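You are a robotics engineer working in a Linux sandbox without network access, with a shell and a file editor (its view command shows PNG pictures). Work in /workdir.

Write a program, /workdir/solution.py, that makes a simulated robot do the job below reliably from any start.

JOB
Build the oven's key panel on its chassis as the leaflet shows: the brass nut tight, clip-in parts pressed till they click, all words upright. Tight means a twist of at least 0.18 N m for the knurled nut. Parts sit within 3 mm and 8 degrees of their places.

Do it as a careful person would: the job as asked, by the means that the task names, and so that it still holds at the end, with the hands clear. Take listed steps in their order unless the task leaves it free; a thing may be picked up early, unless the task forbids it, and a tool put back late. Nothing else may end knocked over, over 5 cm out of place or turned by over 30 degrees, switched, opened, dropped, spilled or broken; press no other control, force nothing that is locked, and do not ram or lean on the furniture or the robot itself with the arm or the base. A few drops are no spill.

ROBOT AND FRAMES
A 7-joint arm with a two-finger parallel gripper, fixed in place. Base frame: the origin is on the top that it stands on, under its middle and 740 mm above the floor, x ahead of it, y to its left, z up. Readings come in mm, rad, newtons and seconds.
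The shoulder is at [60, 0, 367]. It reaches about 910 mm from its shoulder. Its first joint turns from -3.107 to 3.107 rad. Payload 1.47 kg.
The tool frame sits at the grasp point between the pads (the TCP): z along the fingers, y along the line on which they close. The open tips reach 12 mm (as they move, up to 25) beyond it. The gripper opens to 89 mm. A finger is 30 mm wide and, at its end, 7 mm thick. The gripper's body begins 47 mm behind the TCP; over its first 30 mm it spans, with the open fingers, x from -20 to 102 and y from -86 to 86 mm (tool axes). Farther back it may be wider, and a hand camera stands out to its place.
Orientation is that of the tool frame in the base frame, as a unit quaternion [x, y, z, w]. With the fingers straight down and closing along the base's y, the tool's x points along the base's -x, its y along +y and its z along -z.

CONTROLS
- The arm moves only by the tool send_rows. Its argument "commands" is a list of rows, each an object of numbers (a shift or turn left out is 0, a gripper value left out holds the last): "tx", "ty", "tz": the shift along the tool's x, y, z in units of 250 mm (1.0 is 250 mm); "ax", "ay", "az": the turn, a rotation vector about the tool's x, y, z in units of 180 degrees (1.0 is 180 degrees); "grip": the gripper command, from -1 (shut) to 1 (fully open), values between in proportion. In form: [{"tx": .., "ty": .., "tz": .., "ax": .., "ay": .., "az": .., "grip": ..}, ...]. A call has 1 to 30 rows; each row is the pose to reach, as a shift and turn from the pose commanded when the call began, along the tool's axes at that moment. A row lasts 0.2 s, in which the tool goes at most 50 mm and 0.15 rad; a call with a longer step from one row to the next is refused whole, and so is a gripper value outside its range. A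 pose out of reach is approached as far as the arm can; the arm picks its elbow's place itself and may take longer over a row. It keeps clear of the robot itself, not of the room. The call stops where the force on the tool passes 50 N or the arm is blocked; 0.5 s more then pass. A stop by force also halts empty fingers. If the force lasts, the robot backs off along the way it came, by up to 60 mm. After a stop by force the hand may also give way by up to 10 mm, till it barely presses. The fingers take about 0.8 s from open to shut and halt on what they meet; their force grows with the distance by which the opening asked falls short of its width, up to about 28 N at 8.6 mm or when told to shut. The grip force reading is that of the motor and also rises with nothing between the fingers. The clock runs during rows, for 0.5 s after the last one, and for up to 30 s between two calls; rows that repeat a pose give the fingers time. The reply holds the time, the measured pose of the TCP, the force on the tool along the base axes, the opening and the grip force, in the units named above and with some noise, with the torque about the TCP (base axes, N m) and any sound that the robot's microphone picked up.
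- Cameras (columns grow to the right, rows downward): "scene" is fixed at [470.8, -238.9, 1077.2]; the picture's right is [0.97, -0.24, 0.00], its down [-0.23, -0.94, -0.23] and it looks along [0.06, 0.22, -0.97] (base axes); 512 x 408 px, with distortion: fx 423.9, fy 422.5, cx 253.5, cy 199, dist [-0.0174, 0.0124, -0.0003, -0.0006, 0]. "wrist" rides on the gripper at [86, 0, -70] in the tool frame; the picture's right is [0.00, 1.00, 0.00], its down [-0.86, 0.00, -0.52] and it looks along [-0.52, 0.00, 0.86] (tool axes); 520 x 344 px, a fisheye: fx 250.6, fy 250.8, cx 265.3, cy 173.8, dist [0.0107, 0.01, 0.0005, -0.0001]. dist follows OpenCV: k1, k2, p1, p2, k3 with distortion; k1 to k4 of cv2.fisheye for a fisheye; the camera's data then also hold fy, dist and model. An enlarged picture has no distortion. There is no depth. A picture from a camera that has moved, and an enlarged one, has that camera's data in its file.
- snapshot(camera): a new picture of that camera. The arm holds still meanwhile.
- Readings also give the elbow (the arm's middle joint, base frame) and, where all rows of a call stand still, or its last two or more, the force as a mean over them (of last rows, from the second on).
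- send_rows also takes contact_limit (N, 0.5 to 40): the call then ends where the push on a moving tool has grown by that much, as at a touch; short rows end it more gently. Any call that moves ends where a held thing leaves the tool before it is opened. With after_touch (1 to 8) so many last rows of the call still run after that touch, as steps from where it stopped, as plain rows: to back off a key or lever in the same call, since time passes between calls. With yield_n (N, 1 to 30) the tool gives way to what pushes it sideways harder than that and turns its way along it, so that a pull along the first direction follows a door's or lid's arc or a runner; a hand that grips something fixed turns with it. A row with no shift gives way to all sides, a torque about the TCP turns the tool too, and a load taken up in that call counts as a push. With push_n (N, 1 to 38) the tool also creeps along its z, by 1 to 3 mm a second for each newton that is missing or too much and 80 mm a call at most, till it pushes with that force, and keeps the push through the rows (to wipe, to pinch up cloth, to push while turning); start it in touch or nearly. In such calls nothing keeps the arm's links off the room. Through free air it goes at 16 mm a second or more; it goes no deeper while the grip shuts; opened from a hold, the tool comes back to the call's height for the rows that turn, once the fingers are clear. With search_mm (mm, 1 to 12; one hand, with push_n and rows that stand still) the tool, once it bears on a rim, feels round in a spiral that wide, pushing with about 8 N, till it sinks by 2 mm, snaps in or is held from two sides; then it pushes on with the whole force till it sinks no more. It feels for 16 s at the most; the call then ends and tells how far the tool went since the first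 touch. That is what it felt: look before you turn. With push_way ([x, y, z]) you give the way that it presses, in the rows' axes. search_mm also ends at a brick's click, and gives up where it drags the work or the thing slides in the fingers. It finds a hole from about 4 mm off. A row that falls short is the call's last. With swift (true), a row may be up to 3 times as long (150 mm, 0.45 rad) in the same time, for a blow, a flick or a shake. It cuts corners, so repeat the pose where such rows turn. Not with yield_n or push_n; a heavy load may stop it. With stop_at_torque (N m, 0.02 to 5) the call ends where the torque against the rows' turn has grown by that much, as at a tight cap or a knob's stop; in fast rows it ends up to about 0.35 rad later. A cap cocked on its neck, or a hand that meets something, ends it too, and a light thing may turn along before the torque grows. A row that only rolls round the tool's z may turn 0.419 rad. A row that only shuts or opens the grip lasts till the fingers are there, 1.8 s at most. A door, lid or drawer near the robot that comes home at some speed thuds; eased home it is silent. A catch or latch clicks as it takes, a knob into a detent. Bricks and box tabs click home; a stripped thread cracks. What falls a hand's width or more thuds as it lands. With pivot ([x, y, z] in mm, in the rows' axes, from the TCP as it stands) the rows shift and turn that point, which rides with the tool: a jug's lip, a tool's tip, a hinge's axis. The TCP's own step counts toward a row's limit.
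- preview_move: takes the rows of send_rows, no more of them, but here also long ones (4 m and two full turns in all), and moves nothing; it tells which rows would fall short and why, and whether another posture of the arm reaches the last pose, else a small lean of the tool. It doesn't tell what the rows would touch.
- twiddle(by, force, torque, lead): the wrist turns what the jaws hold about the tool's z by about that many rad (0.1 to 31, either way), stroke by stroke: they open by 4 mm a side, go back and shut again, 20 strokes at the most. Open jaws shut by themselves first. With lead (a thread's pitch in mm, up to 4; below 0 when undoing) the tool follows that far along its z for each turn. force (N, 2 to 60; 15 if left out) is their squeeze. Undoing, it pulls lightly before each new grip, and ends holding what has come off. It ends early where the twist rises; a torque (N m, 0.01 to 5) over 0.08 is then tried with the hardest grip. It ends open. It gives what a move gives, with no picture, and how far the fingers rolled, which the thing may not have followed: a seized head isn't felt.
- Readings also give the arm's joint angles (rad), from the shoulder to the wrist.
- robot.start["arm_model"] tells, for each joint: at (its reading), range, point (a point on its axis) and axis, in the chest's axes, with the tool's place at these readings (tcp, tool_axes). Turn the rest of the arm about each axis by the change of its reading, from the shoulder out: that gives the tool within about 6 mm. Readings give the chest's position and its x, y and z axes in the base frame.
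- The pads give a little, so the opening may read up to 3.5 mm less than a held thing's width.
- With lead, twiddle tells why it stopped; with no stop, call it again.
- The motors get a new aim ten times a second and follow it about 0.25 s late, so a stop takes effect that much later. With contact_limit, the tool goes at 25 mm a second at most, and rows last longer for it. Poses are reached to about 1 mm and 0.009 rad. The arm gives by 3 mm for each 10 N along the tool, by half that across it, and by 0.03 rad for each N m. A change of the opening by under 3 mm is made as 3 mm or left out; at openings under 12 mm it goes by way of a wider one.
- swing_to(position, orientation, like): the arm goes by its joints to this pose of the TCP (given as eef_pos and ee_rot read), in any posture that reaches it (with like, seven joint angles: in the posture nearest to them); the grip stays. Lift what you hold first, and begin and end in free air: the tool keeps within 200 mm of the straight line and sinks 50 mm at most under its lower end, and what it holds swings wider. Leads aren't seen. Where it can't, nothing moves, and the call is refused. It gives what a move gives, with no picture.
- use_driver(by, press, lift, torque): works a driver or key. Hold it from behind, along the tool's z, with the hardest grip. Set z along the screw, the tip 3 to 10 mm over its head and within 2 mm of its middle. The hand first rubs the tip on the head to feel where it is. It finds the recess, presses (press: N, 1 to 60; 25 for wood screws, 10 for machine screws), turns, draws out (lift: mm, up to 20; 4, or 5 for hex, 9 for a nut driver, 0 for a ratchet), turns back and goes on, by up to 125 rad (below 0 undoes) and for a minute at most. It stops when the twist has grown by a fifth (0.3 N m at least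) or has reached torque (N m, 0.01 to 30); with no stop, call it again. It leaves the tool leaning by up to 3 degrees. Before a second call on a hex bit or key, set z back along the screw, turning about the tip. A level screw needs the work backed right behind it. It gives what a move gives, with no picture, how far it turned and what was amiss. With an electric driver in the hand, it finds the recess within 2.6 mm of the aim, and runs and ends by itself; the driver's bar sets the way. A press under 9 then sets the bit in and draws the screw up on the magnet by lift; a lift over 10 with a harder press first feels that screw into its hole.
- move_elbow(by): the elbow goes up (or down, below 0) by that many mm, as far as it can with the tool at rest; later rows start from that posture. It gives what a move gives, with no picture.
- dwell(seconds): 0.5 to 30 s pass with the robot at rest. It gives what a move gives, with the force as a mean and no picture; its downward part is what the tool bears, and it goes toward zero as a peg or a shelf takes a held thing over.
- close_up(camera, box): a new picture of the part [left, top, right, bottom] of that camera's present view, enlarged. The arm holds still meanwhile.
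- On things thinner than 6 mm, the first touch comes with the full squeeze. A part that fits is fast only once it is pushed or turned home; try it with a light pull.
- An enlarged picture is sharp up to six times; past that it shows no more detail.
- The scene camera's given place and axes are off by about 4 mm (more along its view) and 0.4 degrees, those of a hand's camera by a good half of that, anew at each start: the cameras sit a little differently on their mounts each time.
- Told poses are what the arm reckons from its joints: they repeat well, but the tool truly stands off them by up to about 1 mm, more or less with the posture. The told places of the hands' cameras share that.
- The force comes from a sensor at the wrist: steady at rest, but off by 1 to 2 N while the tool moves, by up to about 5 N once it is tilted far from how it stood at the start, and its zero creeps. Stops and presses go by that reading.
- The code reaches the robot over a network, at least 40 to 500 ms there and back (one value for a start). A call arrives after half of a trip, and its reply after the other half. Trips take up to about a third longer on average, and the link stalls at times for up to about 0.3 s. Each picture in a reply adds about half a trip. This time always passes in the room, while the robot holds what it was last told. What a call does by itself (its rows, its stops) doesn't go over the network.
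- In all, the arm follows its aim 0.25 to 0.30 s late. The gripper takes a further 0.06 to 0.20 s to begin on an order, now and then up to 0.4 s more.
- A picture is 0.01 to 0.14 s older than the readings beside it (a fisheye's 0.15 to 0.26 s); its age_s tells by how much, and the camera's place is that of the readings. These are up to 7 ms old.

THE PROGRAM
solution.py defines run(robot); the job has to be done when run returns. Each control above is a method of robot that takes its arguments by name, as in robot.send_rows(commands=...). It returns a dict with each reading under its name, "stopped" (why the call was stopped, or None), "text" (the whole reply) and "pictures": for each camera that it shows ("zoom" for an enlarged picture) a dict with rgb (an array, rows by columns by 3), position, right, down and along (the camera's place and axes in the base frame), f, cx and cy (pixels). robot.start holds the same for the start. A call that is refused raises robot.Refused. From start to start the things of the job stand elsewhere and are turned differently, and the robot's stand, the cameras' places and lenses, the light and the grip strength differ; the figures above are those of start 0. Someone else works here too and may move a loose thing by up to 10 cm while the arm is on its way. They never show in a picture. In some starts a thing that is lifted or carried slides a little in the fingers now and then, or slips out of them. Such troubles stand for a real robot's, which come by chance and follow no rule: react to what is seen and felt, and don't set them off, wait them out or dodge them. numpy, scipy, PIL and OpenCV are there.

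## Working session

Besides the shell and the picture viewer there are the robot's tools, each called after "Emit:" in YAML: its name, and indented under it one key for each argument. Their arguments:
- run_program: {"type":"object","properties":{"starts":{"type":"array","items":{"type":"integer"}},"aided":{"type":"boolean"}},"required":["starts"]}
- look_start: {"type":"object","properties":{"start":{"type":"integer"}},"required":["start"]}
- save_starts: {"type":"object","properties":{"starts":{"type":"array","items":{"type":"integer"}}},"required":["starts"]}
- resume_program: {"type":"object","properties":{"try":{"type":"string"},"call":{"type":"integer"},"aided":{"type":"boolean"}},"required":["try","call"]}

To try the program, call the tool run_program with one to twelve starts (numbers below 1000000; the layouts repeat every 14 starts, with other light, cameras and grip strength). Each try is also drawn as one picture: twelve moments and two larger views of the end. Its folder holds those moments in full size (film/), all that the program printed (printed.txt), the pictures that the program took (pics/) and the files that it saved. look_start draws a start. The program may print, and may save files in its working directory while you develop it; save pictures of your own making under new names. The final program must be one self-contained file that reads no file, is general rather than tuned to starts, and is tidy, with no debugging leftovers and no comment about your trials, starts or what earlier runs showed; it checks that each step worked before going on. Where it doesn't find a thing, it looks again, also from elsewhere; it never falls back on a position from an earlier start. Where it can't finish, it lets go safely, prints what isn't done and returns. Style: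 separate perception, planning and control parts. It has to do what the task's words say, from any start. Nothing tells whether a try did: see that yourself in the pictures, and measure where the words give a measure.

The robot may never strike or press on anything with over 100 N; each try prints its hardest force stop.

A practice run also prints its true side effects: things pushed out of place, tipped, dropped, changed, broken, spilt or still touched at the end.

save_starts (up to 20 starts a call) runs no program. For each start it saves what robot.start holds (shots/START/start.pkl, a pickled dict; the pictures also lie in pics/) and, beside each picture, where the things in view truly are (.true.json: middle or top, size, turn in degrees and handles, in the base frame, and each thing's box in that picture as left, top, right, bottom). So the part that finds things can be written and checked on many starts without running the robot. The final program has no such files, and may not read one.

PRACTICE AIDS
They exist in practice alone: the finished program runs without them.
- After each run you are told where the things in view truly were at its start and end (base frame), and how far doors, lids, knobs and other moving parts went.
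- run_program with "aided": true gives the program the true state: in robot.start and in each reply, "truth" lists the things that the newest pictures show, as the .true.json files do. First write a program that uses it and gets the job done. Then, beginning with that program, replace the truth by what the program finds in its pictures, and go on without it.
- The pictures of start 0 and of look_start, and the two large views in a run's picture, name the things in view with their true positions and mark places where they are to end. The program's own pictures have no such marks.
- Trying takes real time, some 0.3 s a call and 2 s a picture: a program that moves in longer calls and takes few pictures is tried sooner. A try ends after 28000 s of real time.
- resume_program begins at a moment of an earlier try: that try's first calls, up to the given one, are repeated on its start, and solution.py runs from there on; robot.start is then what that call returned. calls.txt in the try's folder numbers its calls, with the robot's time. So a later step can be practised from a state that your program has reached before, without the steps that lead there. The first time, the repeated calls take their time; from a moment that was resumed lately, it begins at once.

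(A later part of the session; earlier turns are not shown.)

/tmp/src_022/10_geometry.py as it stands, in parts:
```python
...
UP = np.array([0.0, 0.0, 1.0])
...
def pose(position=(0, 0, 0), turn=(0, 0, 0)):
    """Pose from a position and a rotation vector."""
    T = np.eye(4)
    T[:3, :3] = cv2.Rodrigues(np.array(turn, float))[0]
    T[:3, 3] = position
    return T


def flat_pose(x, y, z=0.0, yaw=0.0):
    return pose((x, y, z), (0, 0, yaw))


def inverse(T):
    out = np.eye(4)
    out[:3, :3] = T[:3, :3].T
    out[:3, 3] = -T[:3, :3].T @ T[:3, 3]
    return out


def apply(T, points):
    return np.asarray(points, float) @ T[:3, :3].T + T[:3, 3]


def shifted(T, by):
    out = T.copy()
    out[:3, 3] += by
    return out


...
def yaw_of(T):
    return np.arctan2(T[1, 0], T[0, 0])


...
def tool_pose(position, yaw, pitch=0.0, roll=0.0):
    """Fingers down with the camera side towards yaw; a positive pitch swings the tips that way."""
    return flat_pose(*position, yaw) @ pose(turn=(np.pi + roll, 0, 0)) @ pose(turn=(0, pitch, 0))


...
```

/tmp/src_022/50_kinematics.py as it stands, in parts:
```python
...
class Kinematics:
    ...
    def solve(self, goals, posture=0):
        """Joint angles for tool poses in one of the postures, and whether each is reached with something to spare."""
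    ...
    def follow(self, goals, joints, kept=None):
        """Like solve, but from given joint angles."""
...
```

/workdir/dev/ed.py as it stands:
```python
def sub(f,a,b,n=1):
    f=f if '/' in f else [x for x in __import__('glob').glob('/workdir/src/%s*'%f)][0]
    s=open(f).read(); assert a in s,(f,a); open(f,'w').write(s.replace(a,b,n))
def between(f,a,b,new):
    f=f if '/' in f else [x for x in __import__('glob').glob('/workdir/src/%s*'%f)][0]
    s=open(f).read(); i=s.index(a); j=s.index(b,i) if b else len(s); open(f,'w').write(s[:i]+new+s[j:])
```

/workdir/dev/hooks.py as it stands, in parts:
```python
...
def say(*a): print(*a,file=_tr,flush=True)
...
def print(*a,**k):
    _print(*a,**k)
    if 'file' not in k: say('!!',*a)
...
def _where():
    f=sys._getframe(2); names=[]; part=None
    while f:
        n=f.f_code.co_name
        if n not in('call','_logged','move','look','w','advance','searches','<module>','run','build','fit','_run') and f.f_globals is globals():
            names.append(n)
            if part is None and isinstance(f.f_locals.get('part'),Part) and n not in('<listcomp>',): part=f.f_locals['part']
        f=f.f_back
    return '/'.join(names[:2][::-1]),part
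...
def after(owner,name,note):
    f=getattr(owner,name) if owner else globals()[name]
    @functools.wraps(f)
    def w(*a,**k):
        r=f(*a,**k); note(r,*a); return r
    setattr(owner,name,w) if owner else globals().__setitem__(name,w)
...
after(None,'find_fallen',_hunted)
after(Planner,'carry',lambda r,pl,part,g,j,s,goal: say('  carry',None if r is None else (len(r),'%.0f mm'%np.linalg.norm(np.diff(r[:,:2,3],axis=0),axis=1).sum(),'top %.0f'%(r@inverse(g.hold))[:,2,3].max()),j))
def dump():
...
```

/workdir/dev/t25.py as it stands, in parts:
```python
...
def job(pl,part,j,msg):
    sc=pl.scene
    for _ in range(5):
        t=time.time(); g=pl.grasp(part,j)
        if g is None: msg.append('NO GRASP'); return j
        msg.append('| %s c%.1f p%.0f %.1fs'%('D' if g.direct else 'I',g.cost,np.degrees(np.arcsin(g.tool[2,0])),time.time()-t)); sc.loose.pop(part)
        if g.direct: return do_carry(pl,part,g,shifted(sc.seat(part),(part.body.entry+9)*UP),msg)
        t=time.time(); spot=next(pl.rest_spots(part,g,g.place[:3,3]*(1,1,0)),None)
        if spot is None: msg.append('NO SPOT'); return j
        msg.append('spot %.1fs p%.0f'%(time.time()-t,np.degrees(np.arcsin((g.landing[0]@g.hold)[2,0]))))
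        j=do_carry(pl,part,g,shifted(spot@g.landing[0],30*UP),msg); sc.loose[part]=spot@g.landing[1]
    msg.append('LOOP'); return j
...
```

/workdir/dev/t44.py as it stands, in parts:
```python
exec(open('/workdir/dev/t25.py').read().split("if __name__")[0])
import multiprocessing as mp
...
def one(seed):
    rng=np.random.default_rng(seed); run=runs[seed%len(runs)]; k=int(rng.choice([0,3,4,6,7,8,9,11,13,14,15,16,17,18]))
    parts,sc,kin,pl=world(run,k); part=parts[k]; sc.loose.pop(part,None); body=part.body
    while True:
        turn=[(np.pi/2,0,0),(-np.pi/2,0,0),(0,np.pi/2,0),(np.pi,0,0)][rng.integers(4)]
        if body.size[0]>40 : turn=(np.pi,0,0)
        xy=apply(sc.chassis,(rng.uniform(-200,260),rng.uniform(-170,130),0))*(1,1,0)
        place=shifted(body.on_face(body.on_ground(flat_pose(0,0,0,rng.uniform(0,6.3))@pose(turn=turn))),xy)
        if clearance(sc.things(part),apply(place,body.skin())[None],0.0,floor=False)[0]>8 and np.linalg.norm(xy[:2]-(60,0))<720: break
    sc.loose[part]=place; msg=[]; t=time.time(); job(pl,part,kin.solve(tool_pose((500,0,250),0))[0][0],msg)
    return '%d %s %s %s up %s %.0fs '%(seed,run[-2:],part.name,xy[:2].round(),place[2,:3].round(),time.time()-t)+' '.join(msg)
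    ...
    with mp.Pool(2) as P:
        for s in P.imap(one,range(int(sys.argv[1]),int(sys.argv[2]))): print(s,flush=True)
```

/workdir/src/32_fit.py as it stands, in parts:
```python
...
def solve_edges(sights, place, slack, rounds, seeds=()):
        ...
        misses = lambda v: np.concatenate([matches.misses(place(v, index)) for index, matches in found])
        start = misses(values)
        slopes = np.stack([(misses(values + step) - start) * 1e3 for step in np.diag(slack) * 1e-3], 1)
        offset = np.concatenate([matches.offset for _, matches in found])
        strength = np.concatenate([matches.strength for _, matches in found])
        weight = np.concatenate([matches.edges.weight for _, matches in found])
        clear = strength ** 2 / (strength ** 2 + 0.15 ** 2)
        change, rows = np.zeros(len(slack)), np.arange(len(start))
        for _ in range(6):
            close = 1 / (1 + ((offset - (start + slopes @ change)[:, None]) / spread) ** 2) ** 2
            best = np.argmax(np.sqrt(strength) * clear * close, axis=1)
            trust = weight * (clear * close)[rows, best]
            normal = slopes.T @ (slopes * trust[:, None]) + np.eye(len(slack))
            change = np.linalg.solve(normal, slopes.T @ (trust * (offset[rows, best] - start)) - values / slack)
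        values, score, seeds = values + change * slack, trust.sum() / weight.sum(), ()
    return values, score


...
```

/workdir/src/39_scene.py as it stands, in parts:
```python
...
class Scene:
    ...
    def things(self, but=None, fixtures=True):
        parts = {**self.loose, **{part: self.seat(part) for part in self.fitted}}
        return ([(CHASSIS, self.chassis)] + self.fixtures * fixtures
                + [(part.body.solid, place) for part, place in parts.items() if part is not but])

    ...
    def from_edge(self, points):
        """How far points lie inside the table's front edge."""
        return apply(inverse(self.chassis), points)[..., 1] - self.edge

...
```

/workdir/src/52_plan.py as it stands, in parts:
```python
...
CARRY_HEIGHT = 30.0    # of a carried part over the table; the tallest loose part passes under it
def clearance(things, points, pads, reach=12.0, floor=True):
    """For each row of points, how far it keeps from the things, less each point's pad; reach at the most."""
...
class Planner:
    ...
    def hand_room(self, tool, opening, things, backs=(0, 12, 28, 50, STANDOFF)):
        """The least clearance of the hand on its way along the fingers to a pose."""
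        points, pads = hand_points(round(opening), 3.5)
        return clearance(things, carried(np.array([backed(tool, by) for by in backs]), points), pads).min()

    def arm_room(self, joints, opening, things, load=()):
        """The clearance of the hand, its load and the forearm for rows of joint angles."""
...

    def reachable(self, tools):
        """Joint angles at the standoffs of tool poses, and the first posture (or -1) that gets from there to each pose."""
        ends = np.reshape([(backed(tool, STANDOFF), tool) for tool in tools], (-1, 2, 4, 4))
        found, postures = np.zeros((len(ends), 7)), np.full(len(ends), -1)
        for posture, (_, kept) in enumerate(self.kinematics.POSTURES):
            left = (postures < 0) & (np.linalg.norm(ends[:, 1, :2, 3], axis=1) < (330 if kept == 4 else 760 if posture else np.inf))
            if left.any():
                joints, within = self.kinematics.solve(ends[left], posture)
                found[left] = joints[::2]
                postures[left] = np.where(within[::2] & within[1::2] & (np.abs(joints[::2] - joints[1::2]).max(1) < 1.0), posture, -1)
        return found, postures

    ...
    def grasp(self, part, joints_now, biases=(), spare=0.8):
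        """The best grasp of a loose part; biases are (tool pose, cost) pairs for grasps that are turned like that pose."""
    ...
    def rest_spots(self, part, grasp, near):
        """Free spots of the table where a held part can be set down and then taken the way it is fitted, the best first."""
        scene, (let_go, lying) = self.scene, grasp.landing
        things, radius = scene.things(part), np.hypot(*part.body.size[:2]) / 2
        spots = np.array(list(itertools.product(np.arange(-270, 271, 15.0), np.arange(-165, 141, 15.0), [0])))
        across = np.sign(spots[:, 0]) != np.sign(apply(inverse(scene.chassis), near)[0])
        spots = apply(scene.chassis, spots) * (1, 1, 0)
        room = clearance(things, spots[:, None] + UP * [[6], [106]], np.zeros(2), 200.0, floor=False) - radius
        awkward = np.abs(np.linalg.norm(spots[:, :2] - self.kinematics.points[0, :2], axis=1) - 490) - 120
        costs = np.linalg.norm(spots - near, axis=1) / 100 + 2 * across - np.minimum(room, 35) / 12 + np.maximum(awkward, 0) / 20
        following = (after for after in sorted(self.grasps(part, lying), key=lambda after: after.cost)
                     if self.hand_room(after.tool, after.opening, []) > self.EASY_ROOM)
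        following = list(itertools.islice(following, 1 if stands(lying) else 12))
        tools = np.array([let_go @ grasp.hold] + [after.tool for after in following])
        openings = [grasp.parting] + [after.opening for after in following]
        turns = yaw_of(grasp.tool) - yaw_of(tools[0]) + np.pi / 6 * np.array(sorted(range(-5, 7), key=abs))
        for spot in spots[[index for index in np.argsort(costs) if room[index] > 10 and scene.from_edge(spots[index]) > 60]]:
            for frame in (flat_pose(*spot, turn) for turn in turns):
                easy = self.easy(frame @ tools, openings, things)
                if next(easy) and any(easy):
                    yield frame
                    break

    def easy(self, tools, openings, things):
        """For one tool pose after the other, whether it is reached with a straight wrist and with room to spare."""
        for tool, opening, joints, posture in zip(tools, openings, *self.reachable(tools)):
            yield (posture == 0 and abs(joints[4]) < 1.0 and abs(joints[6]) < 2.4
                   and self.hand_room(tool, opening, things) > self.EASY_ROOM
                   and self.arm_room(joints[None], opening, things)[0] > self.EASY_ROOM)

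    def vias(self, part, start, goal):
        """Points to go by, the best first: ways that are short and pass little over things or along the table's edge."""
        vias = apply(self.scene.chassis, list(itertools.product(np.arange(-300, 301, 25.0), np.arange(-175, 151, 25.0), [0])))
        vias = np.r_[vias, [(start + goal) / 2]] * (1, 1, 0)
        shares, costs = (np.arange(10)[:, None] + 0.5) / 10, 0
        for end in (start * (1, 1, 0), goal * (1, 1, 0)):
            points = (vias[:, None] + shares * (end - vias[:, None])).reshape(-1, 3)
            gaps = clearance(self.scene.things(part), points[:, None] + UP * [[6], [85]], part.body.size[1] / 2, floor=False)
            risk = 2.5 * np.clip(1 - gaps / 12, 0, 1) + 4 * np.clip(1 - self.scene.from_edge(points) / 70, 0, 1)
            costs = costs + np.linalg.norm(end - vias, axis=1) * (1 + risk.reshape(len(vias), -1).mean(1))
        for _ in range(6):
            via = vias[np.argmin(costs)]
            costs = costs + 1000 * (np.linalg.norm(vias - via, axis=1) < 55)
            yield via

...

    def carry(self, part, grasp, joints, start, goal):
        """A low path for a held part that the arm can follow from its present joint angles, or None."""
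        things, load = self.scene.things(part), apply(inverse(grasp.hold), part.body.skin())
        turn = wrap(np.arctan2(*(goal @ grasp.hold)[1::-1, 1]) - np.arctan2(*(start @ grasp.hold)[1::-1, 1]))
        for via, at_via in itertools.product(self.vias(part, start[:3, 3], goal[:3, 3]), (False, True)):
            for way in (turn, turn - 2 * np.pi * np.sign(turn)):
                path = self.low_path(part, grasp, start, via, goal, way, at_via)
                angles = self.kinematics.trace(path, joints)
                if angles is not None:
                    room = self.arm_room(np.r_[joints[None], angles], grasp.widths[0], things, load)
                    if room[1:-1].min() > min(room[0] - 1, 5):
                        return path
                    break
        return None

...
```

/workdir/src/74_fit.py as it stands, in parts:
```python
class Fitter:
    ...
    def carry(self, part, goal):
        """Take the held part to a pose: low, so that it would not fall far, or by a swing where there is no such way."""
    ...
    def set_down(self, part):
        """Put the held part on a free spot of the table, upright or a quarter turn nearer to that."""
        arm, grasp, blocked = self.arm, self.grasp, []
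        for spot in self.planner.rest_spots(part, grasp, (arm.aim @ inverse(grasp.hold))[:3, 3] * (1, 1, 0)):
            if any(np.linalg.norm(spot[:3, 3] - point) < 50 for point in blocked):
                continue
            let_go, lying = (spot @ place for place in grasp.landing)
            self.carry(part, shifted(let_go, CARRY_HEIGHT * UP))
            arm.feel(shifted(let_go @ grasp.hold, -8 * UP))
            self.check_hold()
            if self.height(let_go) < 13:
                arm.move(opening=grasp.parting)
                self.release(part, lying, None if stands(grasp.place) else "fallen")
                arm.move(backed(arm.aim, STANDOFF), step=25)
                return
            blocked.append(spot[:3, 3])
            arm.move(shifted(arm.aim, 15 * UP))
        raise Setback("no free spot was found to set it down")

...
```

```bash
cd /workdir; python3 - <<'E'
exec(open('dev/ed.py').read())
between('52','''    def easy(self''','''    def vias(''','''    def easy(self, tools, openings, things):
        """For one tool pose after the other, whether it is reached with room to spare and the wrist no more bent than it needs."""
        for tool, opening, joints, posture in zip(tools, openings, *self.reachable(tools)):
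            roll, spin = (1.65, 2.85) if tool[2, 2] > -0.8 else (1.0, 2.4)
            yield (posture == 0 and joints[3] > 0.95 and abs(joints[4]) < roll and abs(joints[6]) < spin
                   and self.hand_room(tool, opening, things) > self.EASY_ROOM
                   and self.arm_room(joints[None], opening, things)[0] > self.EASY_ROOM)

''')
E
sed -i "s/k=int(rng.choice(\[0,3,4,6,7,8,9,11,13,14,15,16,17,18\]))/k=int(rng.choice([0,3,4,6,7,8,9,11,13,14,15,16,17,18])); k=10 if k==3 else k/" dev/t44.py
sed -i "s/range(int(sys.argv\[1\]),int(sys.argv\[2\]))/eval(sys.argv[1])/" dev/t44.py
export OMP_NUM_THREADS=1; time python3 dev/t44.py '[0,9,16,21,24,25,28,29,36,40,44,45]' | cut -c1-360;  grep -v "NO\|LOOP\|second" v/t44a.txt | cut -c1-230
```

```text
0 56 STOP key [770.  26.] up [-0.  1.  0.] 16s | I c6.8 p-20 0.7s spot 11.5s p62 second NO PATH 3.9s | D c1.4 p-0 0.2s 14 rows 202mm top 50 q2 -0.0 q4 0.0 0.1s
9 65 display cover [363.  74.] up [-0.  0. -1.] 8s | I c29.0 p-25 0.9s spot 1.6s p62 second 43 rows 149mm top 103 q2 0.0 q4 -0.6 2.4s | I c5.0 p-15 1.2s spot 2.0s p62 13 rows 29mm top 52 q2 -0.0 q4 -0.6 0.1s | D c1.2 p0 0.1s 11 rows 194mm top 50 q2 0.0 q4 -0.0 0.1s
16 60 yellow cap [310. 105.] up [0. 1. 0.] 25s | I c9.3 p-15 0.7s spot 24.0s p62 26 rows 392mm top 61 q2 -0.0 q4 -1.6 0.1s | D c2.0 p-0 0.1s 25 rows 163mm top 60 q2 -0.0 q4 0.0 0.1s
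21 65 key frame [701. 125.] up [-0.  0. -1.] 6s | I c34.8 p-25 1.1s spot 2.5s p62 16 rows 280mm top 92 q2 -0.0 q4 0.5 0.4s | I c4.8 p-20 1.3s spot 0.2s p62 18 rows 63mm top 74 q2 -0.0 q4 0.8 0.1s | D c0.6 p-0 0.1s 24 rows 171mm top 45 q2 0.0 q4 -0.0 0.1s
24 56 display cover [679. -44.] up [ 0. -0. -1.] 43s | I c29.3 p-25 1.0s NO SPOT
25 57 yellow cap [250.   8.] up [0. 1. 0.] 14s | I c6.6 p-15 0.7s spot 7.7s p62 second NO PATH 5.6s | D c1.7 p-0 0.1s 29 rows 250mm top 60 q2 -0.0 q4 -0.0 0.1s
28 60 black cap [707.  72.] up [ 0.  0. -1.] 7s | I c31.4 p-20 0.7s spot 1.2s p62 second NO PATH 3.4s | I c5.7 p-25 0.8s spot 0.5s p62 15 rows 45mm top 40 q2 -0.0 q4 1.4 0.1s | D c1.9 p0 0.1s 15 rows 140mm top 60 q2 -0.0 q4 0.0 0.1s
29 61 timer knob [259. -38.] up [1. 0. 0.] 6s | I c8.6 p0 4.9s spot 1.0s p62 19 rows 359mm top 69 q2 -0.0 q4 1.1 0.1s | D c0.5 p-0 0.2s 27 rows 154mm top 61 q2 0.0 q4 0.0 0.1s
36 56 display cover [360. -18.] up [ 0.  0. -1.] 36s | I c29.0 p-25 0.9s spot 30.1s p62 45 rows 390mm top 70 q2 0.0 q4 1.4 2.7s | I c4.7 p-25 1.2s spot 0.6s p58 14 rows 35mm top 52 q2 -0.0 q4 1.3 0.1s | D c0.7 p-0 0.2s 29 rows 331mm top 50 q2 -0.0 q4 0.0 0.1s
40 60 yellow cap [724. -15.] up [ 0. -1.  0.] 5s | I c7.4 p-15 0.6s spot 0.7s p62 second NO PATH 3.5s | D c2.4 p-0 0.1s 9 rows 128mm top 60 q2 -0.0 q4 0.0 0.1s
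44 64 black cap [744. -58.] up [-1. -0.  0.] 4s | I c26.4 p0 0.9s spot 0.7s p2 6 rows 77mm top 40 q2 0.0 q4 0.0 0.0s | I c5.7 p-15 0.7s spot 0.9s p62 21 rows 59mm top 40 q2 -0.0 q4 1.3 0.1s | D c1.9 p0 0.1s 15 rows 209mm top 60 q2 -0.0 q4 0.0 0.1s
45 65 OPEN key [709. 182.] up [ 0.  0. -1.] 18s | I c29.7 p-25 0.8s spot 8.0s p62 27 rows 232mm top 52 q2 -0.0 q4 1.3 0.1s | I c5.0 p-25 0.9s spot 7.3s p62 33 rows 97mm top 43 q2 -1.1 q4 0.4 0.4s | D c1.1 p0 0.2s 12 rows 199mm top 50 q2 0.0 q4 -0.0 0.1s
1 57 blue cap [503. -49.] up [-0. -1.  0.] 11s | I c11.5 p-5 2.5s spot 8.2s p62 27 rows 138mm top 37 q2 -0.0 q4 0.9 0.1s | D c1.2 p0 0.1s 16 rows 314mm top 51 q2 -0.0 q4 -0.0 0.1s
2 58 STOP key [635. -50.] up [ 0. -1.  0.] 2s | I c6.1 p-20 0.7s spot 1.1s p62 18 rows 58mm top 38 q2 -0.0 q4 1.0 0.1s | D c1.3 p0 0.2s 11 rows 196mm top 50 q2 -0.0 q4 0.0 0.1s
3 59 STOP key [690.  29.] up [-1. -0.  0.] 4s | I c4.8 p-25 0.8s spot 2.3s p62 45 rows 139mm top 46 q2 0.3 q4 0.8 0.5s | D c0.4 p0 0.1s 24 rows 256mm top 50 q2 -0.0 q4 0.0 0.1s
4 60 START key [701.   6.] up [-1. -0. -0.] 13s | I c5.6 p-10 1.2s spot 11.7s p62 21 rows 65mm top 46 q2 0.0 q4 -0.9 0.1s | D c0.5 p0 0.1s 19 rows 153mm top 40 q2 -0.0 q4 0.0 0.1s
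5 61 black cap [621.  -2.] up [-0.  0. -1.] 25s | I c30.5 p-20 0.6s spot 22.4s p62 39 rows 114mm top 49 q2 0.0 q4 0.9 0.2s | I c5.6 p-20 0.8s spot 0.3s p62 14 rows 42mm top 40 q2 -0.0 q4 0.9 0.1s | D c1.7 p0 0.1s 20 rows 188mm top
6 62 blue cap [591. 144.] up [-0. -1.  0.] 3s | I c19.5 p30 2.3s spot 0.2s p-26 15 rows 53mm top 37 q2 -0.0 q4 -0.3 0.1s | D c0.7 p0 0.1s 12 rows 151mm top 51 q2 -0.0 q4 -0.0 0.1s
7 63 timer knob [713. 126.] up [1. 0. 0.] 12s | I c5.4 p-20 2.1s spot 8.4s p62 37 rows 167mm top 48 q2 -0.0 q4 -0.9 0.7s | D c0.4 p-0 0.2s 21 rows 143mm top 61 q2 -0.0 q4 -0.0 0.1s
8 64 START key [399.  37.] up [ 0. -0. -1.] 25s | I c29.2 p-25 0.7s spot 22.4s p62 15 rows 282mm top 73 q2 -0.0 q4 1.0 0.1s | I c4.9 p-25 0.8s spot 0.2s p62 15 rows 43mm top 46 q2 -0.0 q4 1.0 0.1s | D c2.0 p0 0.1s 19 rows 95mm top
10 67 START key [ 312. -150.] up [-0.  0. -1.] 22s | I c29.2 p-25 0.7s spot 19.2s p62 33 rows 304mm top 77 q2 -0.0 q4 -0.9 0.2s | I c4.9 p-25 0.8s spot 0.3s p62 15 rows 43mm top 46 q2 0.0 q4 -1.0 0.1s | D c2.0 p-0 0.1s 16 rows 125
12 56 purple cap [456.  45.] up [-1.  0. -0.] 10s | I c10.1 p-20 3.1s spot 7.0s p38 24 rows 261mm top 65 q2 -0.0 q4 1.0 0.1s | D c1.7 p0 0.1s 16 rows 127mm top 60 q2 0.0 q4 0.0 0.1s
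13 57 OPEN key [643. 187.] up [-0.  0. -1.] 16s | I c29.4 p-25 0.8s spot 13.2s p62 16 rows 106mm top 63 q2 -0.0 q4 1.1 0.1s | I c4.5 p-25 1.0s spot 0.4s p62 15 rows 53mm top 58 q2 -0.0 q4 1.1 0.1s | D c2.1 p-0 0.2s 19 rows 250mm t
14 58 left spring [597. 114.] up [ 0. -0.  1.] 0s | D c0.3 p0 0.2s 16 rows 237mm top 45 q2 0.0 q4 0.0 0.1s
15 59 timer knob [625.  48.] up [ 1.  0. -0.] 6s | I c5.2 p-20 2.1s spot 3.8s p62 26 rows 42mm top 48 q2 -0.0 q4 0.9 0.1s | D c0.4 p-0 0.2s 23 rows 181mm top 61 q2 -0.0 q4 0.0 0.1s
17 61 START key [323.  11.] up [-0.  0. -1.] 24s | I c29.5 p-25 0.8s spot 20.8s p62 36 rows 316mm top 83 q2 0.0 q4 0.9 0.2s | I c4.9 p-25 0.8s spot 1.5s p62 15 rows 48mm top 46 q2 -0.0 q4 0.9 0.1s | D c0.5 p0 0.2s 20 rows 238mm to
18 62 OPEN key [630.  26.] up [ 0.  0. -1.] 4s | I c29.6 p-25 0.8s spot 1.6s p62 19 rows 44mm top 52 q2 0.0 q4 -1.0 0.1s | I c4.9 p-25 0.9s spot 0.2s p62 15 rows 44mm top 43 q2 0.0 q4 -0.9 0.1s | D c1.2 p0 0.2s 10 rows 157mm top 5
19 63 purple cap [726. -25.] up [-0. -1. -0.] 1s | I c7.1 p-15 0.6s spot 0.3s p62 18 rows 84mm top 37 q2 -0.0 q4 1.0 0.1s | D c2.5 p0 0.1s 12 rows 216mm top 60 q2 -0.0 q4 -0.0 0.1s
20 64 OPEN key [383. -77.] up [ 0.  0. -1.] 23s | I c29.1 p-25 0.8s spot 20.0s p62 31 rows 367mm top 63 q2 -0.0 q4 1.0 0.1s | I c4.4 p-25 0.9s spot 0.7s p62 15 rows 53mm top 58 q2 -0.0 q4 1.0 0.1s | D c2.0 p-0 0.2s 20 rows 166mm t
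22 67 START key [ 341. -330.] up [-0. -1.  0.] 12s | I c6.1 p-15 0.7s spot 11.4s p62 30 rows 240mm top 38 q2 -0.0 q4 1.0 0.1s | D c1.2 p0 0.2s 11 rows 127mm top 40 q2 -0.0 q4 0.0 0.1s
23 68 beeper [595. -18.] up [ 1. -0. -0.] 6s | I c9.1 p-5 1.5s spot 3.8s p62 23 rows 118mm top 37 q2 -0.0 q4 1.0 0.1s | D c0.5 p0 0.2s 24 rows 204mm top 40 q2 0.0 q4 0.0 0.1s
26 58 OPEN key [742.  49.] up [-0.  0. -1.] 5s | I c29.6 p-25 0.8s spot 1.9s p62 20 rows 104mm top 63 q2 0.0 q4 -1.1 0.1s | I c4.5 p-25 0.9s spot 1.4s p62 38 rows 81mm top 58 q2 0.0 q4 0.9 0.2s | D c0.5 p0 0.2s 21 rows 218mm top 5
27 59 beeper [613. -53.] up [1. 0. 0.] 10s | I c27.1 p-0 1.7s spot 1.5s p-2 8 rows 38mm top 37 q2 -0.0 q4 0.0 0.0s | I c10.3 p-5 1.5s spot 4.6s p62 19 rows 194mm top 37 q2 -0.0 q4 1.0 0.4s | D c0.5 p-0 0.2s 24 rows 234mm top 40 q2
31 63 yellow cap [331.  95.] up [-0.  0. -1.] 13s | I c30.8 p-15 0.7s spot 10.4s p62 42 rows 332mm top 76 q2 0.0 q4 0.9 0.8s | I c5.6 p-20 0.7s spot 0.4s p62 14 rows 42mm top 40 q2 -0.0 q4 0.9 0.1s | D c1.6 p0 0.1s 19 rows 95mm to
32 64 OPEN key [732.  31.] up [ 0. -0. -1.] 5s | I c29.6 p-25 0.8s spot 1.9s p62 20 rows 90mm top 63 q2 -0.0 q4 1.0 0.1s | I c4.4 p-25 1.0s spot 0.5s p62 15 rows 53mm top 58 q2 -0.0 q4 1.0 0.1s | D c2.0 p-0 0.2s 20 rows 154mm top 
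33 65 OPEN key [443.  98.] up [ 0.  0. -1.] 24s | I c29.4 p-25 0.8s spot 21.6s p62 15 rows 246mm top 82 q2 -0.0 q4 1.1 0.1s | I c4.5 p-25 0.9s spot 0.7s p62 15 rows 53mm top 58 q2 -0.0 q4 1.0 0.1s | D c2.1 p-0 0.2s 19 rows 133mm t
34 67 beeper [612. -93.] up [ 1.  0. -0.] 9s | I c27.7 p-0 1.7s spot 1.5s p-2 4 rows 40mm top 37 q2 -0.0 q4 0.0 0.0s | I c9.5 p-5 1.5s spot 4.4s p62 13 rows 131mm top 37 q2 0.0 q4 -0.9 0.0s | D c0.4 p-0 0.1s 34 rows 161mm top 55 q
37 57 left spring [554. -36.] up [1. 0. 0.] 8s | I c12.9 p-0 1.4s spot 6.1s p62 17 rows 223mm top 45 q2 -0.0 q4 1.0 0.1s | D c0.5 p-0 0.2s 31 rows 266mm top 45 q2 -0.0 q4 0.0 0.1s
38 58 knurled nut [318. 144.] up [ 1. -0.  0.] 9s | I c20.5 p-10 1.9s spot 6.1s p54 28 rows 421mm top 66 q2 -0.0 q4 0.9 1.0s | D c0.5 p-0 0.1s 19 rows 173mm top 60 q2 -0.0 q4 0.0 0.1s
39 59 timer knob [614. -10.] up [ 0.  0. -1.] 18s | I c30.0 p-25 4.0s spot 11.9s p62 20 rows 51mm top 58 q2 -0.0 q4 0.9 0.1s | I c5.3 p-25 2.0s spot 0.2s p62 15 rows 41mm top 48 q2 -0.0 q4 0.9 0.1s | D c0.4 p0 0.2s 24 rows 183mm t
41 61 black cap [ 603. -119.] up [ 0.  0. -1.] 14s | I c30.4 p-20 0.7s spot 11.9s p62 35 rows 129mm top 49 q2 0.0 q4 1.0 0.1s | I c5.6 p-20 0.7s spot 0.1s p62 14 rows 42mm top 40 q2 -0.0 q4 1.0 0.0s | D c1.7 p-0 0.1s 19 rows 183mm
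43 63 yellow cap [ 320. -101.] up [-1.  0.  0.] 8s | I c5.2 p-25 0.7s spot 6.6s p62 36 rows 344mm top 40 q2 0.0 q4 0.9 0.1s | D c1.7 p0 0.1s 18 rows 178mm top 60 q2 -0.0 q4 -0.0 0.1s
46 67 yellow cap [ 285. -275.] up [ 0.  0. -1.] 32s | I c30.4 p-20 0.7s spot 29.4s p62 21 rows 367mm top 78 q2 -0.0 q4 1.0 0.5s | I c5.6 p-20 0.7s spot 0.6s p62 14 rows 42mm top 40 q2 -0.0 q4 1.0 0.1s | D c1.7 p0 0.1s 18 rows 216m
49 57 beeper [256. 176.] up [ 0.  0. -1.] 51s | I c34.8 p-5 3.4s spot 41.0s p62 45 rows 532mm top 53 q2 0.0 q4 0.9 1.8s | I c9.4 p-5 1.5s spot 2.5s p62 12 rows 34mm top 37 q2 -0.0 q4 0.9 0.0s | D c0.5 p-0 0.2s 26 rows 277mm top 55
real	1m37.577s
user	3m8.236s
sys	0m0.433s
```

```bash
cd /workdir; cat > dev/t45.py <<'E'
src=open('/workdir/dev/t44.py').read().split("    sc.loose[part]=place")[0]+"    sc.loose[part]=place; return part,sc,kin,pl\n"
exec(src)
from collections import Counter
for seed in eval(sys.argv[1]):
    part,sc,kin,pl=one(seed); g=pl.grasp(part,kin.solve(tool_pose((500,0,250),0))[0][0]); sc.loose.pop(part); things=sc.things(part)
    C=Counter(); print(seed,part.name,len(sc.loose),'free room',pl.hand_room(g.landing[0]@g.hold,g.parting,[]),(g.landing[0]@g.hold)[:3,3])
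    spots=np.array(list(itertools.product(np.arange(-270,271,30.0),np.arange(-165,141,30.0),[0]))); spots=apply(sc.chassis,spots)*(1,1,0)
    room=clearance(things,spots[:,None]+UP*[[6],[106]],np.zeros(2),200.0,floor=False)-np.hypot(*part.body.size[:2])/2
    print(' spots',len(spots),(room>10).sum())
    for spot in spots[room>10]:
        T=np.array([flat_pose(*spot,t)@g.landing[0]@g.hold for t in np.arange(12)*np.pi/6]); J,Pp=pl.reachable(T)
        for t,j,p in zip(T,J,Pp):
            hr=pl.hand_room(t,g.parting,things)
            why='hand' if hr<1.5 else 'hand2' if hr<3.5 else 'posture%d'%p if p else 'q4' if j[3]<.95 else 'q5' if abs(j[4])>1.65 else 'q7' if abs(j[6])>2.85 else 'arm' if pl.arm_room(j[None],g.parting,things)[0]<3.5 else 'ok'
            C[why]+=1
            if why in('ok','q5','q7'): print('   ',why,spot,t[:3,2],j)
    print(C)
E
export OMP_NUM_THREADS=1; time python3 dev/t45.py '[24,36]' | cut -c1-200 | tail -70
```

```text
    q5 [ 820.09 -150.68    0.  ] [ 0.88 -0.   -0.47] [-0.26  0.96  0.    1.63  2.7   0.55 -2.88]
    q5 [ 820.09 -150.68    0.  ] [ 0.76  0.44 -0.47] [-0.45  1.11  0.    1.38  1.72  0.83 -2.39]
    ok [ 820.09 -150.68    0.  ] [ 0.44 -0.76 -0.47] [ 0.1   1.19  0.    1.22 -1.52  0.93  2.29]
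    q5 [ 820.09 -150.68    0.  ] [ 0.76 -0.44 -0.47] [-0.09  0.97  0.    1.6  -2.42  0.6   2.73]
    q5 [ 820.08 -120.68    0.  ] [ 0.88 -0.   -0.47] [-0.21  0.94  0.    1.65  2.79  0.56 -2.94]
    q5 [ 820.08 -120.68    0.  ] [ 0.76  0.44 -0.47] [-0.4   1.07  0.    1.44  1.79  0.8  -2.43]
    q5 [ 820.08 -120.68    0.  ] [ 0.76 -0.44 -0.47] [-0.03  0.97  0.    1.62 -2.36  0.63  2.71]
Counter({'hand': 368, 'posture3': 164, 'posture-1': 141, 'posture4': 43, 'q5': 33, 'hand2': 16, 'q7': 13, 'ok': 13, 'q4': 1})
36 display cover 10 free room 11.961259578422645 [-10.06   0.    27.84]
 spots 209 66
    q7 [ 340.09 -150.91    0.  ] [ 0.    0.88 -0.47] [-1.    0.88  0.    1.78  0.5   1.5  -2.89]
    q5 [ 340.09 -150.91    0.  ] [ 0.44 -0.76 -0.47] [ 0.47  0.52  0.    2.85 -1.75  1.11 -2.88]
    q7 [ 340.08 -120.91    0.  ] [ 0.44 -0.76 -0.47] [ 0.6   0.52  0.    2.82 -1.6   1.08 -2.92]
    q7 [340.07 -90.91   0.  ] [ 0.44 -0.76 -0.47] [ 0.71  0.52  0.    2.78 -1.47  1.06 -2.96]
    q7 [339.98  89.09   0.  ] [ 0.44  0.76 -0.47] [-0.72  0.52  0.    2.78  1.46  1.06  2.97]
    q7 [339.97 119.09   0.  ] [ 0.44  0.76 -0.47] [-0.6   0.52  0.    2.82  1.59  1.08  2.92]
    q5 [339.95 149.09   0.  ] [ 0.44  0.76 -0.47] [-0.47  0.52  0.    2.85  1.74  1.11  2.88]
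    q7 [339.95 149.09   0.  ] [-0.76  0.44 -0.47] [ 0.01  0.9   0.    1.74  0.46  1.53 -2.9 ]
    q5 [ 370.09 -150.89    0.  ] [ 0.44 -0.76 -0.47] [ 0.4   0.52  0.    2.79 -1.78  1.11 -2.95]
    q7 [370.07 -90.89   0.  ] [ 0.    0.88 -0.47] [-0.88  0.82  0.    1.92  0.61  1.4  -2.89]
    q7 [370.07 -90.89   0.  ] [-0.44 -0.76 -0.47] [ 0.33  0.8   0.    1.96 -0.63  1.38  2.89]
    q7 [370.02  -0.89   0.  ] [-0.44  0.76 -0.47] [-0.51  0.88  0.    1.79  0.47  1.5  -2.9 ]
    q7 [370.02  -0.89   0.  ] [-0.44 -0.76 -0.47] [ 0.5   0.88  0.    1.79 -0.48  1.5   2.9 ]
    q7 [369.98  89.11   0.  ] [-0.44  0.76 -0.47] [-0.33  0.8   0.    1.95  0.63  1.38 -2.89]
    q7 [369.97 119.11   0.  ] [-0.44  0.76 -0.47] [-0.27  0.79  0.    1.99  0.69  1.35 -2.88]
    q5 [369.95 149.11   0.  ] [ 0.44  0.76 -0.47] [-0.4   0.52  0.    2.79  1.78  1.11  2.95]
    q7 [369.95 149.11   0.  ] [-0.44  0.76 -0.47] [-0.2   0.77  0.    2.02  0.75  1.32 -2.88]
    q5 [400.01  29.12   0.  ] [ 0.76  0.44 -0.47] [-0.76  0.53  0.    2.89  1.98  1.18  2.85]
    q5 [400.01  29.12   0.  ] [ 0.76 -0.44 -0.47] [ 0.95  0.52  0.    2.79 -1.76  1.11 -2.95]
    q5 [399.99  59.12   0.  ] [ 0.76  0.44 -0.47] [-0.63  0.54  0.    2.94  2.12  1.24  2.82]
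    q5 [399.97 119.12   0.  ] [ 0.88 -0.   -0.47] [ 1.05  0.53  0.    2.92 -2.2   1.25 -2.85]
    q5 [ 700.09 -150.74    0.  ] [ 0.76  0.44 -0.47] [-0.57  0.86  0.    1.85  1.79  0.93 -2.67]
    ok [ 700.09 -150.74    0.  ] [-0.   -0.88 -0.47] [ 0.2   1.27  0.    1.06 -1.08  1.37  2.33]
    q5 [ 730.09 -150.72    0.  ] [ 0.76  0.44 -0.47] [-0.53  0.91  0.    1.75  1.79  0.91 -2.61]
    ok [ 730.09 -150.72    0.  ] [ 0.44  0.76 -0.47] [-0.63  1.3   0.    1.01  1.13  1.32 -2.28]
    q5 [ 730.09 -150.72    0.  ] [ 0.44 -0.76 -0.47] [ 0.11  0.95  0.    1.68 -1.66  0.95  2.55]
    q5 [ 730.08 -120.72    0.  ] [ 0.76  0.44 -0.47] [-0.48  0.88  0.    1.81  1.86  0.89 -2.65]
    ok [ 730.08 -120.72    0.  ] [ 0.44  0.76 -0.47] [-0.59  1.22  0.    1.15  1.18  1.27 -2.33]
    ok [ 730.08 -120.72    0.  ] [ 0.44 -0.76 -0.47] [ 0.17  0.96  0.    1.66 -1.61  0.98  2.54]
    ok [730.04 -30.72   0.  ] [ 0.44  0.76 -0.47] [-0.45  1.08  0.    1.43  1.32  1.14 -2.44]
    q5 [ 760.09 -150.71    0.  ] [ 0.88 -0.   -0.47] [-0.3   0.83  0.    1.89  2.72  0.69 -2.95]
    q5 [ 760.09 -150.71    0.  ] [ 0.76  0.44 -0.47] [-0.5   0.97  0.    1.64  1.78  0.88 -2.54]
    ok [ 760.09 -150.71    0.  ] [ 0.44 -0.76 -0.47] [ 0.11  1.02  0.    1.54 -1.62  0.94  2.47]
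    q5 [ 760.09 -150.71    0.  ] [ 0.76 -0.44 -0.47] [-0.08  0.84  0.    1.87 -2.53  0.71  2.87]
    q5 [ 760.08 -120.71    0.  ] [ 0.76  0.44 -0.47] [-0.45  0.94  0.    1.7   1.85  0.86 -2.59]
    ok [ 760.08 -120.71    0.  ] [ 0.44 -0.76 -0.47] [ 0.16  1.03  0.    1.52 -1.57  0.97  2.46]
    q5 [ 760.08 -120.71    0.  ] [ 0.76 -0.44 -0.47] [-0.02  0.84  0.    1.88 -2.45  0.73  2.84]
    q5 [760.07 -90.71   0.  ] [ 0.76  0.44 -0.47] [-0.4   0.91  0.    1.75  1.92  0.84 -2.63]
    ok [760.07 -90.71   0.  ] [ 0.44  0.76 -0.47] [-0.52  1.26  0.    1.09  1.21  1.24 -2.28]
    ok [760.07 -90.71   0.  ] [ 0.44 -0.76 -0.47] [ 0.22  1.04  0.    1.5  -1.52  1.    2.45]
    q5 [760.07 -90.71   0.  ] [ 0.76 -0.44 -0.47] [ 0.04  0.84  0.    1.89 -2.38  0.75  2.82]
    q5 [760.05 -60.71   0.  ] [ 0.76  0.44 -0.47] [-0.34  0.89  0.    1.79  1.99  0.83 -2.66]
    q5 [760.04 -30.71   0.  ] [ 0.76  0.44 -0.47] [-0.28  0.87  0.    1.82  2.07  0.81 -2.7 ]
    ok [760.04 -30.71   0.  ] [ 0.44 -0.76 -0.47] [ 0.32  1.09  0.    1.41 -1.41  1.07  2.41]
    q5 [ 790.09 -150.7     0.  ] [ 0.88 -0.   -0.47] [-0.28  0.89  0.    1.77  2.71  0.62 -2.92]
    q5 [ 790.09 -150.7     0.  ] [ 0.76  0.44 -0.47] [-0.47  1.03  0.    1.52  1.75  0.85 -2.47]
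    ok [ 790.09 -150.7     0.  ] [ 0.44 -0.76 -0.47] [ 0.1   1.1   0.    1.39 -1.58  0.94  2.39]
    q5 [ 790.09 -150.7     0.  ] [ 0.76 -0.44 -0.47] [-0.09  0.9   0.    1.74 -2.48  0.66  2.8 ]
    q5 [ 790.08 -120.7     0.  ] [ 0.88 -0.   -0.47] [-0.22  0.87  0.    1.8   2.8   0.63 -2.97]
    q5 [ 790.08 -120.7     0.  ] [ 0.76  0.44 -0.47] [-0.42  1.    0.    1.58  1.82  0.83 -2.51]
    ok [ 790.08 -120.7     0.  ] [ 0.44 -0.76 -0.47] [ 0.15  1.11  0.    1.37 -1.53  0.97  2.38]
    q5 [ 790.08 -120.7     0.  ] [ 0.76 -0.44 -0.47] [-0.03  0.9   0.    1.75 -2.41  0.68  2.78]
    q5 [ 820.09 -150.68    0.  ] [ 0.88 -0.   -0.47] [-0.26  0.96  0.    1.63  2.7   0.55 -2.88]
    q5 [ 820.09 -150.68    0.  ] [ 0.76  0.44 -0.47] [-0.45  1.11  0.    1.38  1.72  0.83 -2.39]
    ok [ 820.09 -150.68    0.  ] [ 0.44 -0.76 -0.47] [ 0.1   1.19  0.    1.22 -1.52  0.93  2.29]
    q5 [ 820.09 -150.68    0.  ] [ 0.76 -0.44 -0.47] [-0.09  0.97  0.    1.6  -2.42  0.6   2.73]
    q5 [ 820.08 -120.68    0.  ] [ 0.88 -0.   -0.47] [-0.21  0.94  0.    1.65  2.79  0.56 -2.94]
    q5 [ 820.08 -120.68    0.  ] [ 0.76  0.44 -0.47] [-0.4   1.07  0.    1.44  1.79  0.8  -2.43]
    q5 [ 820.08 -120.68    0.  ] [ 0.76 -0.44 -0.47] [-0.03  0.97  0.    1.62 -2.36  0.63  2.71]
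Counter({'hand': 368, 'posture3': 164, 'posture-1': 141, 'posture4': 43, 'q5': 33, 'hand2': 16, 'q7': 13, 'ok': 13, 'q4': 1})
real	0m8.216s
user	0m8.128s
sys	0m0.075s
```

```bash
cd /workdir; python3 - <<'E'
exec(open('dev/ed.py').read())
between('52','''        tools = np.array([let_go @ grasp.hold]''','''    def easy(self''','''        tool, others = let_go @ grasp.hold, []
        turns = yaw_of(grasp.tool) - yaw_of(tool) + np.pi / 6 * np.array(sorted(range(-5, 7), key=abs))
        for spot in spots[[index for index in np.argsort(costs) if room[index] > 10 and scene.from_edge(spots[index]) > 60]]:
            frames = np.array([flat_pose(*spot, turn) for turn in turns])
            for frame in itertools.compress(frames, self.easy(frames @ tool, itertools.repeat(grasp.parting), things)):
                if any(self.easy([frame @ after.tool for after in following], [after.opening for after in following], things)):
                    yield frame
                    break
                others.append(frame)
        yield from others

''')
sub('52','''zip(tools, openings, *self.reachable(tools)):
            roll''','''zip(tools, openings, *self.reachable(tools, 1)):
            roll''')
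sub('52','''    def reachable(self, tools):
        """Joint angles at the standoffs of tool poses, and the first posture (or -1) that gets from there to each pose."""''','''    def reachable(self, tools, choices=None):
        """Joint angles at the standoffs of tool poses, and the first of so many postures (or -1) that gets from there to each."""''')
sub('52','enumerate(self.kinematics.POSTURES):','enumerate(self.kinematics.POSTURES[:choices]):')
sub('52','''"""Free spots of the table where a held part can be set down and then taken the way it is fitted, the best first."""''','''"""Free spots of the table for a held part; the best are near and let it be taken next the way it is fitted."""''')
E
export OMP_NUM_THREADS=1; time timeout 570 python3 dev/t44.py 'range(0,90)' > v/t44b.txt; grep -c "" v/t44b.txt; grep "NO\|LOOP\|second" v/t44b.txt | cut -c1-330
```

```text
90
0 56 STOP key [770.  26.] up [-0.  1.  0.] 6s | I c6.8 p-20 0.7s spot 1.8s p62 second NO PATH 3.7s | D c1.4 p-0 0.1s 14 rows 202mm top 50 q2 -0.0 q4 0.0 0.1s
8 64 START key [399.  37.] up [ 0. -0. -1.] 6s | I c29.2 p-25 0.7s spot 0.8s p62 second NO PATH 3.6s | I c5.2 p-25 0.8s spot 0.2s p62 15 rows 50mm top 46 q2 0.0 q4 -0.8 0.1s | D c2.1 p-0 0.1s 20 rows 169mm top 40 q2 -0.0 q4 0.0 0.1s
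9 65 display cover [363.  74.] up [-0.  0. -1.] 6s | I c29.0 p-25 0.9s spot 1.2s p62 second 43 rows 149mm top 103 q2 0.0 q4 -0.6 2.2s | I c5.0 p-15 1.1s spot 0.6s p62 13 rows 29mm top 52 q2 -0.0 q4 -0.6 0.1s | D c1.2 p0 0.1s 11 rows 194mm top 50 q2 0.0 q4 -0.0 0.1s
25 57 yellow cap [250.   8.] up [0. 1. 0.] 7s | I c6.6 p-15 0.6s spot 0.9s p62 second NO PATH 5.2s | D c1.7 p-0 0.1s 29 rows 250mm top 60 q2 -0.0 q4 -0.0 0.1s
28 60 black cap [707.  72.] up [ 0.  0. -1.] 6s | I c31.4 p-20 0.7s spot 0.7s p62 second NO PATH 3.3s | I c5.7 p-25 0.7s spot 0.2s p62 15 rows 45mm top 40 q2 -0.0 q4 1.4 0.1s | D c1.9 p0 0.1s 15 rows 140mm top 60 q2 -0.0 q4 0.0 0.1s
34 67 beeper [612. -93.] up [ 1.  0. -0.] 8s | I c27.7 p-0 1.7s spot 1.5s p-2 4 rows 40mm top 37 q2 -0.0 q4 0.0 0.0s | I c9.5 p-5 1.5s spot 0.2s p62 second NO PATH 2.3s | D c0.6 p-0 0.2s 26 rows 294mm top 50 q2 -0.0 q4 0.0 0.1s
35 68 orange cap [300.  79.] up [0. 1. 0.] 3s | I c9.6 p55 0.7s spot 0.1s p-22 second NO PATH 2.4s | D c1.9 p-0 0.1s 10 rows 123mm top 60 q2 0.0 q4 0.0 0.1s
40 60 yellow cap [724. -15.] up [ 0. -1.  0.] 4s | I c7.4 p-15 0.6s spot 0.2s p62 second NO PATH 3.3s | D c2.4 p-0 0.1s 9 rows 128mm top 60 q2 -0.0 q4 0.0 0.1s
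50 58 START key [683.  58.] up [-0.  0. -1.] 7s | I c30.6 p-25 0.9s spot 0.8s p62 second NO PATH 3.9s | I c4.9 p-25 0.9s spot 0.2s p62 15 rows 43mm top 46 q2 0.0 q4 -1.2 0.1s | D c0.6 p0 0.1s 16 rows 158mm top 40 q2 -0.0 q4 0.0 0.1s
54 62 key frame [366.  -6.] up [-0. -0. -1.] 7s | I c30.0 p-25 0.4s spot 1.3s p62 second NO PATH 3.8s | I c4.8 p-20 1.3s spot 0.3s p62 18 rows 64mm top 74 q2 -0.0 q4 1.0 0.1s | D c0.7 p-0 0.1s 25 rows 204mm top 45 q2 -0.0 q4 -0.0 0.1s
56 64 display cover [358. 188.] up [ 0.  0. -1.] 8s | I c29.8 p-25 0.9s spot 1.1s p62 23 rows 51mm top 77 q2 -0.0 q4 0.7 0.1s | I c4.7 p-25 1.1s spot 0.9s p62 second NO PATH 3.2s | D c0.6 p0 0.1s 20 rows 194mm top 50 q2 -0.0 q4 0.0 0.1s
64 60 yellow cap [339. 138.] up [-1. -0.  0.] 5s | I c7.9 p-15 0.9s spot 0.5s p62 second NO PATH 3.1s | D c1.9 p0 0.1s 22 rows 252mm top 60 q2 0.0 q4 0.0 0.1s
67 63 START key [359.  47.] up [ 0. -1.  0.] 8s | I c8.7 p-15 0.8s spot 0.8s p62 second NO PATH 6.0s | D c1.4 p0 0.1s 9 rows 131mm top 40 q2 -0.0 q4 -0.0 0.1s
69 65 beeper [726. 106.] up [ 0. -0. -1.] 10s | I c35.1 p-5 3.2s spot 1.5s p62 second NO PATH 3.3s | I c9.6 p-5 1.5s spot 0.2s p62 12 rows 34mm top 37 q2 -0.0 q4 1.5 0.0s | D c0.7 p-0 0.2s 21 rows 210mm top 60 q2 -0.0 q4 -0.0 0.1s
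75 59 black cap [320. 144.] up [-0.  1.  0.] 4s | I c7.6 p-15 0.6s spot 0.5s p62 second NO PATH 2.6s | D c2.2 p0 0.1s 12 rows 181mm top 60 q2 -0.0 q4 0.0 0.1s
81 65 beeper [448. 217.] up [ 1. -0. -0.] 5s | I c9.9 p-5 1.5s spot 0.9s p62 second NO PATH 2.6s | D c0.6 p0 0.2s 39 rows 292mm top 40 q2 0.0 q4 -0.0 0.1s
85 57 black cap [615.  13.] up [-0.  1.  0.] 4s | I c7.3 p-15 0.6s spot 0.2s p62 second NO PATH 3.2s | D c2.4 p0 0.1s 13 rows 221mm top 60 q2 -0.0 q4 -0.0 0.1s
87 59 purple cap [610.  -4.] up [-1.  0.  0.] 4s | I c6.1 p-20 0.7s spot 0.2s p62 second NO PATH 3.3s | D c1.9 p0 0.1s 16 rows 248mm top 60 q2 -0.0 q4 0.0 0.1s
88 60 yellow cap [623.  49.] up [-0.  1.  0.] 5s | I c7.4 p-15 0.6s spot 1.5s p62 second NO PATH 3.2s | D c1.9 p0 0.1s 25 rows 163mm top 60 q2 -0.0 q4 0.0 0.1s
real	2m55.975s
user	5m44.669s
sys	0m0.636s
```

```bash
cd /workdir; python3 - <<'E'
exec(open('dev/ed.py').read())
sub('52','''                    yield frame
                    break
                others.append(frame)
        yield from others
''','''                    yield frame
                else:
                    others.append(frame)
        yield from others

    def rest_spot(self, part, grasp, joints, start, blocked):
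        """Where to set a held part down, away from blocked points and if possible at the end of a low path; or None."""
        spots = (spot for spot in self.rest_spots(part, grasp, start[:3, 3] * (1, 1, 0))
                 if all(np.linalg.norm(spot[:3, 3] - point) > 50 for point in blocked))
        first = None
        for spot in itertools.islice(spots, 24):
            if self.carry(part, grasp, joints, start, shifted(spot @ grasp.landing[0], CARRY_HEIGHT * UP), 1) is not None:
                return spot
            first = spot if first is None else first
        return first
''')
sub('52','''    def vias(self, part, start, goal):''','''    def vias(self, part, start, goal, count):''')
sub('52','''        for _ in range(6):
            via = vias''','''        for _ in range(count):
            via = vias''')
sub('52','''    def carry(self, part, grasp, joints, start, goal):''','''    def carry(self, part, grasp, joints, start, goal, vias=6):''')
sub('52','self.vias(part, start[:3, 3], goal[:3, 3]),','self.vias(part, start[:3, 3], goal[:3, 3], vias),')
sub('74','''        for spot in self.planner.rest_spots(part, grasp, (arm.aim @ inverse(grasp.hold))[:3, 3] * (1, 1, 0)):
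            if any(np.linalg.norm(spot[:3, 3] - point) < 50 for point in blocked):
                continue
''','''        while (spot := self.planner.rest_spot(part, grasp, arm.joints, arm.aim @ inverse(grasp.hold), blocked)) is not None:
''')
sub('/workdir/dev/t25.py',"spot=next(pl.rest_spots(part,g,g.place[:3,3]*(1,1,0)),None)","st=shifted(g.place,15*UP); spot=pl.rest_spot(part,g,pl.kinematics.follow((st@g.hold)[None],g.joints[None])[0][0],st,[])")
sub('/workdir/dev/hooks.py',"lambda r,pl,part,g,j,s,goal: say(","lambda r,pl,part,g,j,s,goal,*v: v or say(")
sub('/workdir/dev/hooks.py',"'_run') and f.f_globals","'_run','<genexpr>','leg') and f.f_globals")
E
export OMP_NUM_THREADS=1; time timeout 570 python3 dev/t44.py 'range(0,120)' > v/t44b.txt; grep -c "" v/t44b.txt; grep "NO\|LOOP\|second" v/t44b.txt | cut -c1-330
```

```text
120
0 56 STOP key [770.  26.] up [-0.  1.  0.] 16s | I c6.8 p-20 0.6s spot 11.3s p62 second NO PATH 3.6s | D c1.4 p-0 0.1s 14 rows 202mm top 50 q2 -0.0 q4 0.0 0.1s
35 68 orange cap [300.  79.] up [0. 1. 0.] 8s | I c9.6 p55 0.6s spot 5.0s p-22 second NO PATH 2.5s | D c1.9 p-0 0.1s 10 rows 123mm top 60 q2 0.0 q4 0.0 0.1s
40 60 yellow cap [724. -15.] up [ 0. -1.  0.] 15s | I c7.4 p-15 0.6s spot 10.6s p62 second NO PATH 3.4s | D c2.4 p-0 0.1s 9 rows 128mm top 60 q2 -0.0 q4 0.0 0.1s
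67 63 START key [359.  47.] up [ 0. -1.  0.] 19s | I c8.7 p-15 0.8s spot 12.6s p62 second NO PATH 5.8s | D c1.4 p0 0.1s 9 rows 131mm top 40 q2 -0.0 q4 -0.0 0.1s
75 59 black cap [320. 144.] up [-0.  1.  0.] 17s | I c7.6 p-15 0.6s spot 13.3s p62 second NO PATH 2.5s | D c2.2 p0 0.1s 12 rows 181mm top 60 q2 -0.0 q4 0.0 0.1s
85 57 black cap [615.  13.] up [-0.  1.  0.] 14s | I c7.3 p-15 0.6s spot 9.6s p62 second NO PATH 3.3s | D c2.4 p0 0.1s 13 rows 221mm top 60 q2 -0.0 q4 -0.0 0.1s
90 62 black cap [614.  97.] up [ 0. -1.  0.] 13s | I c7.2 p-15 0.6s spot 8.1s p62 second NO PATH 3.6s | D c1.7 p-0 0.1s 28 rows 89mm top 60 q2 -0.0 q4 -0.0 0.2s
110 58 purple cap [703. -86.] up [0. 1. 0.] 13s | I c7.7 p-15 0.6s spot 9.1s p62 second NO PATH 3.2s | D c1.8 p0 0.1s 29 rows 234mm top 60 q2 -0.0 q4 0.0 0.1s
111 59 blue cap [328.  96.] up [-0.  1.  0.] 15s | I c7.6 p-15 0.6s spot 11.7s p62 second NO PATH 2.5s | D c1.0 p0 0.1s 11 rows 100mm top 51 q2 -0.0 q4 0.0 0.1s
119 68 display cover [310. 112.] up [-0.  0. -1.] 14s | I c29.1 p-25 0.9s spot 2.7s p62 22 rows 425mm top 70 q2 -0.0 q4 1.5 0.1s | I c4.7 p-25 1.3s spot 2.3s p62 second NO PATH 6.4s | D c1.0 p-0 0.2s 12 rows 210mm top 50 q2 0.0 q4 0.0 0.1s
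real	5m0.045s
user	9m41.728s
sys	0m0.898s
```

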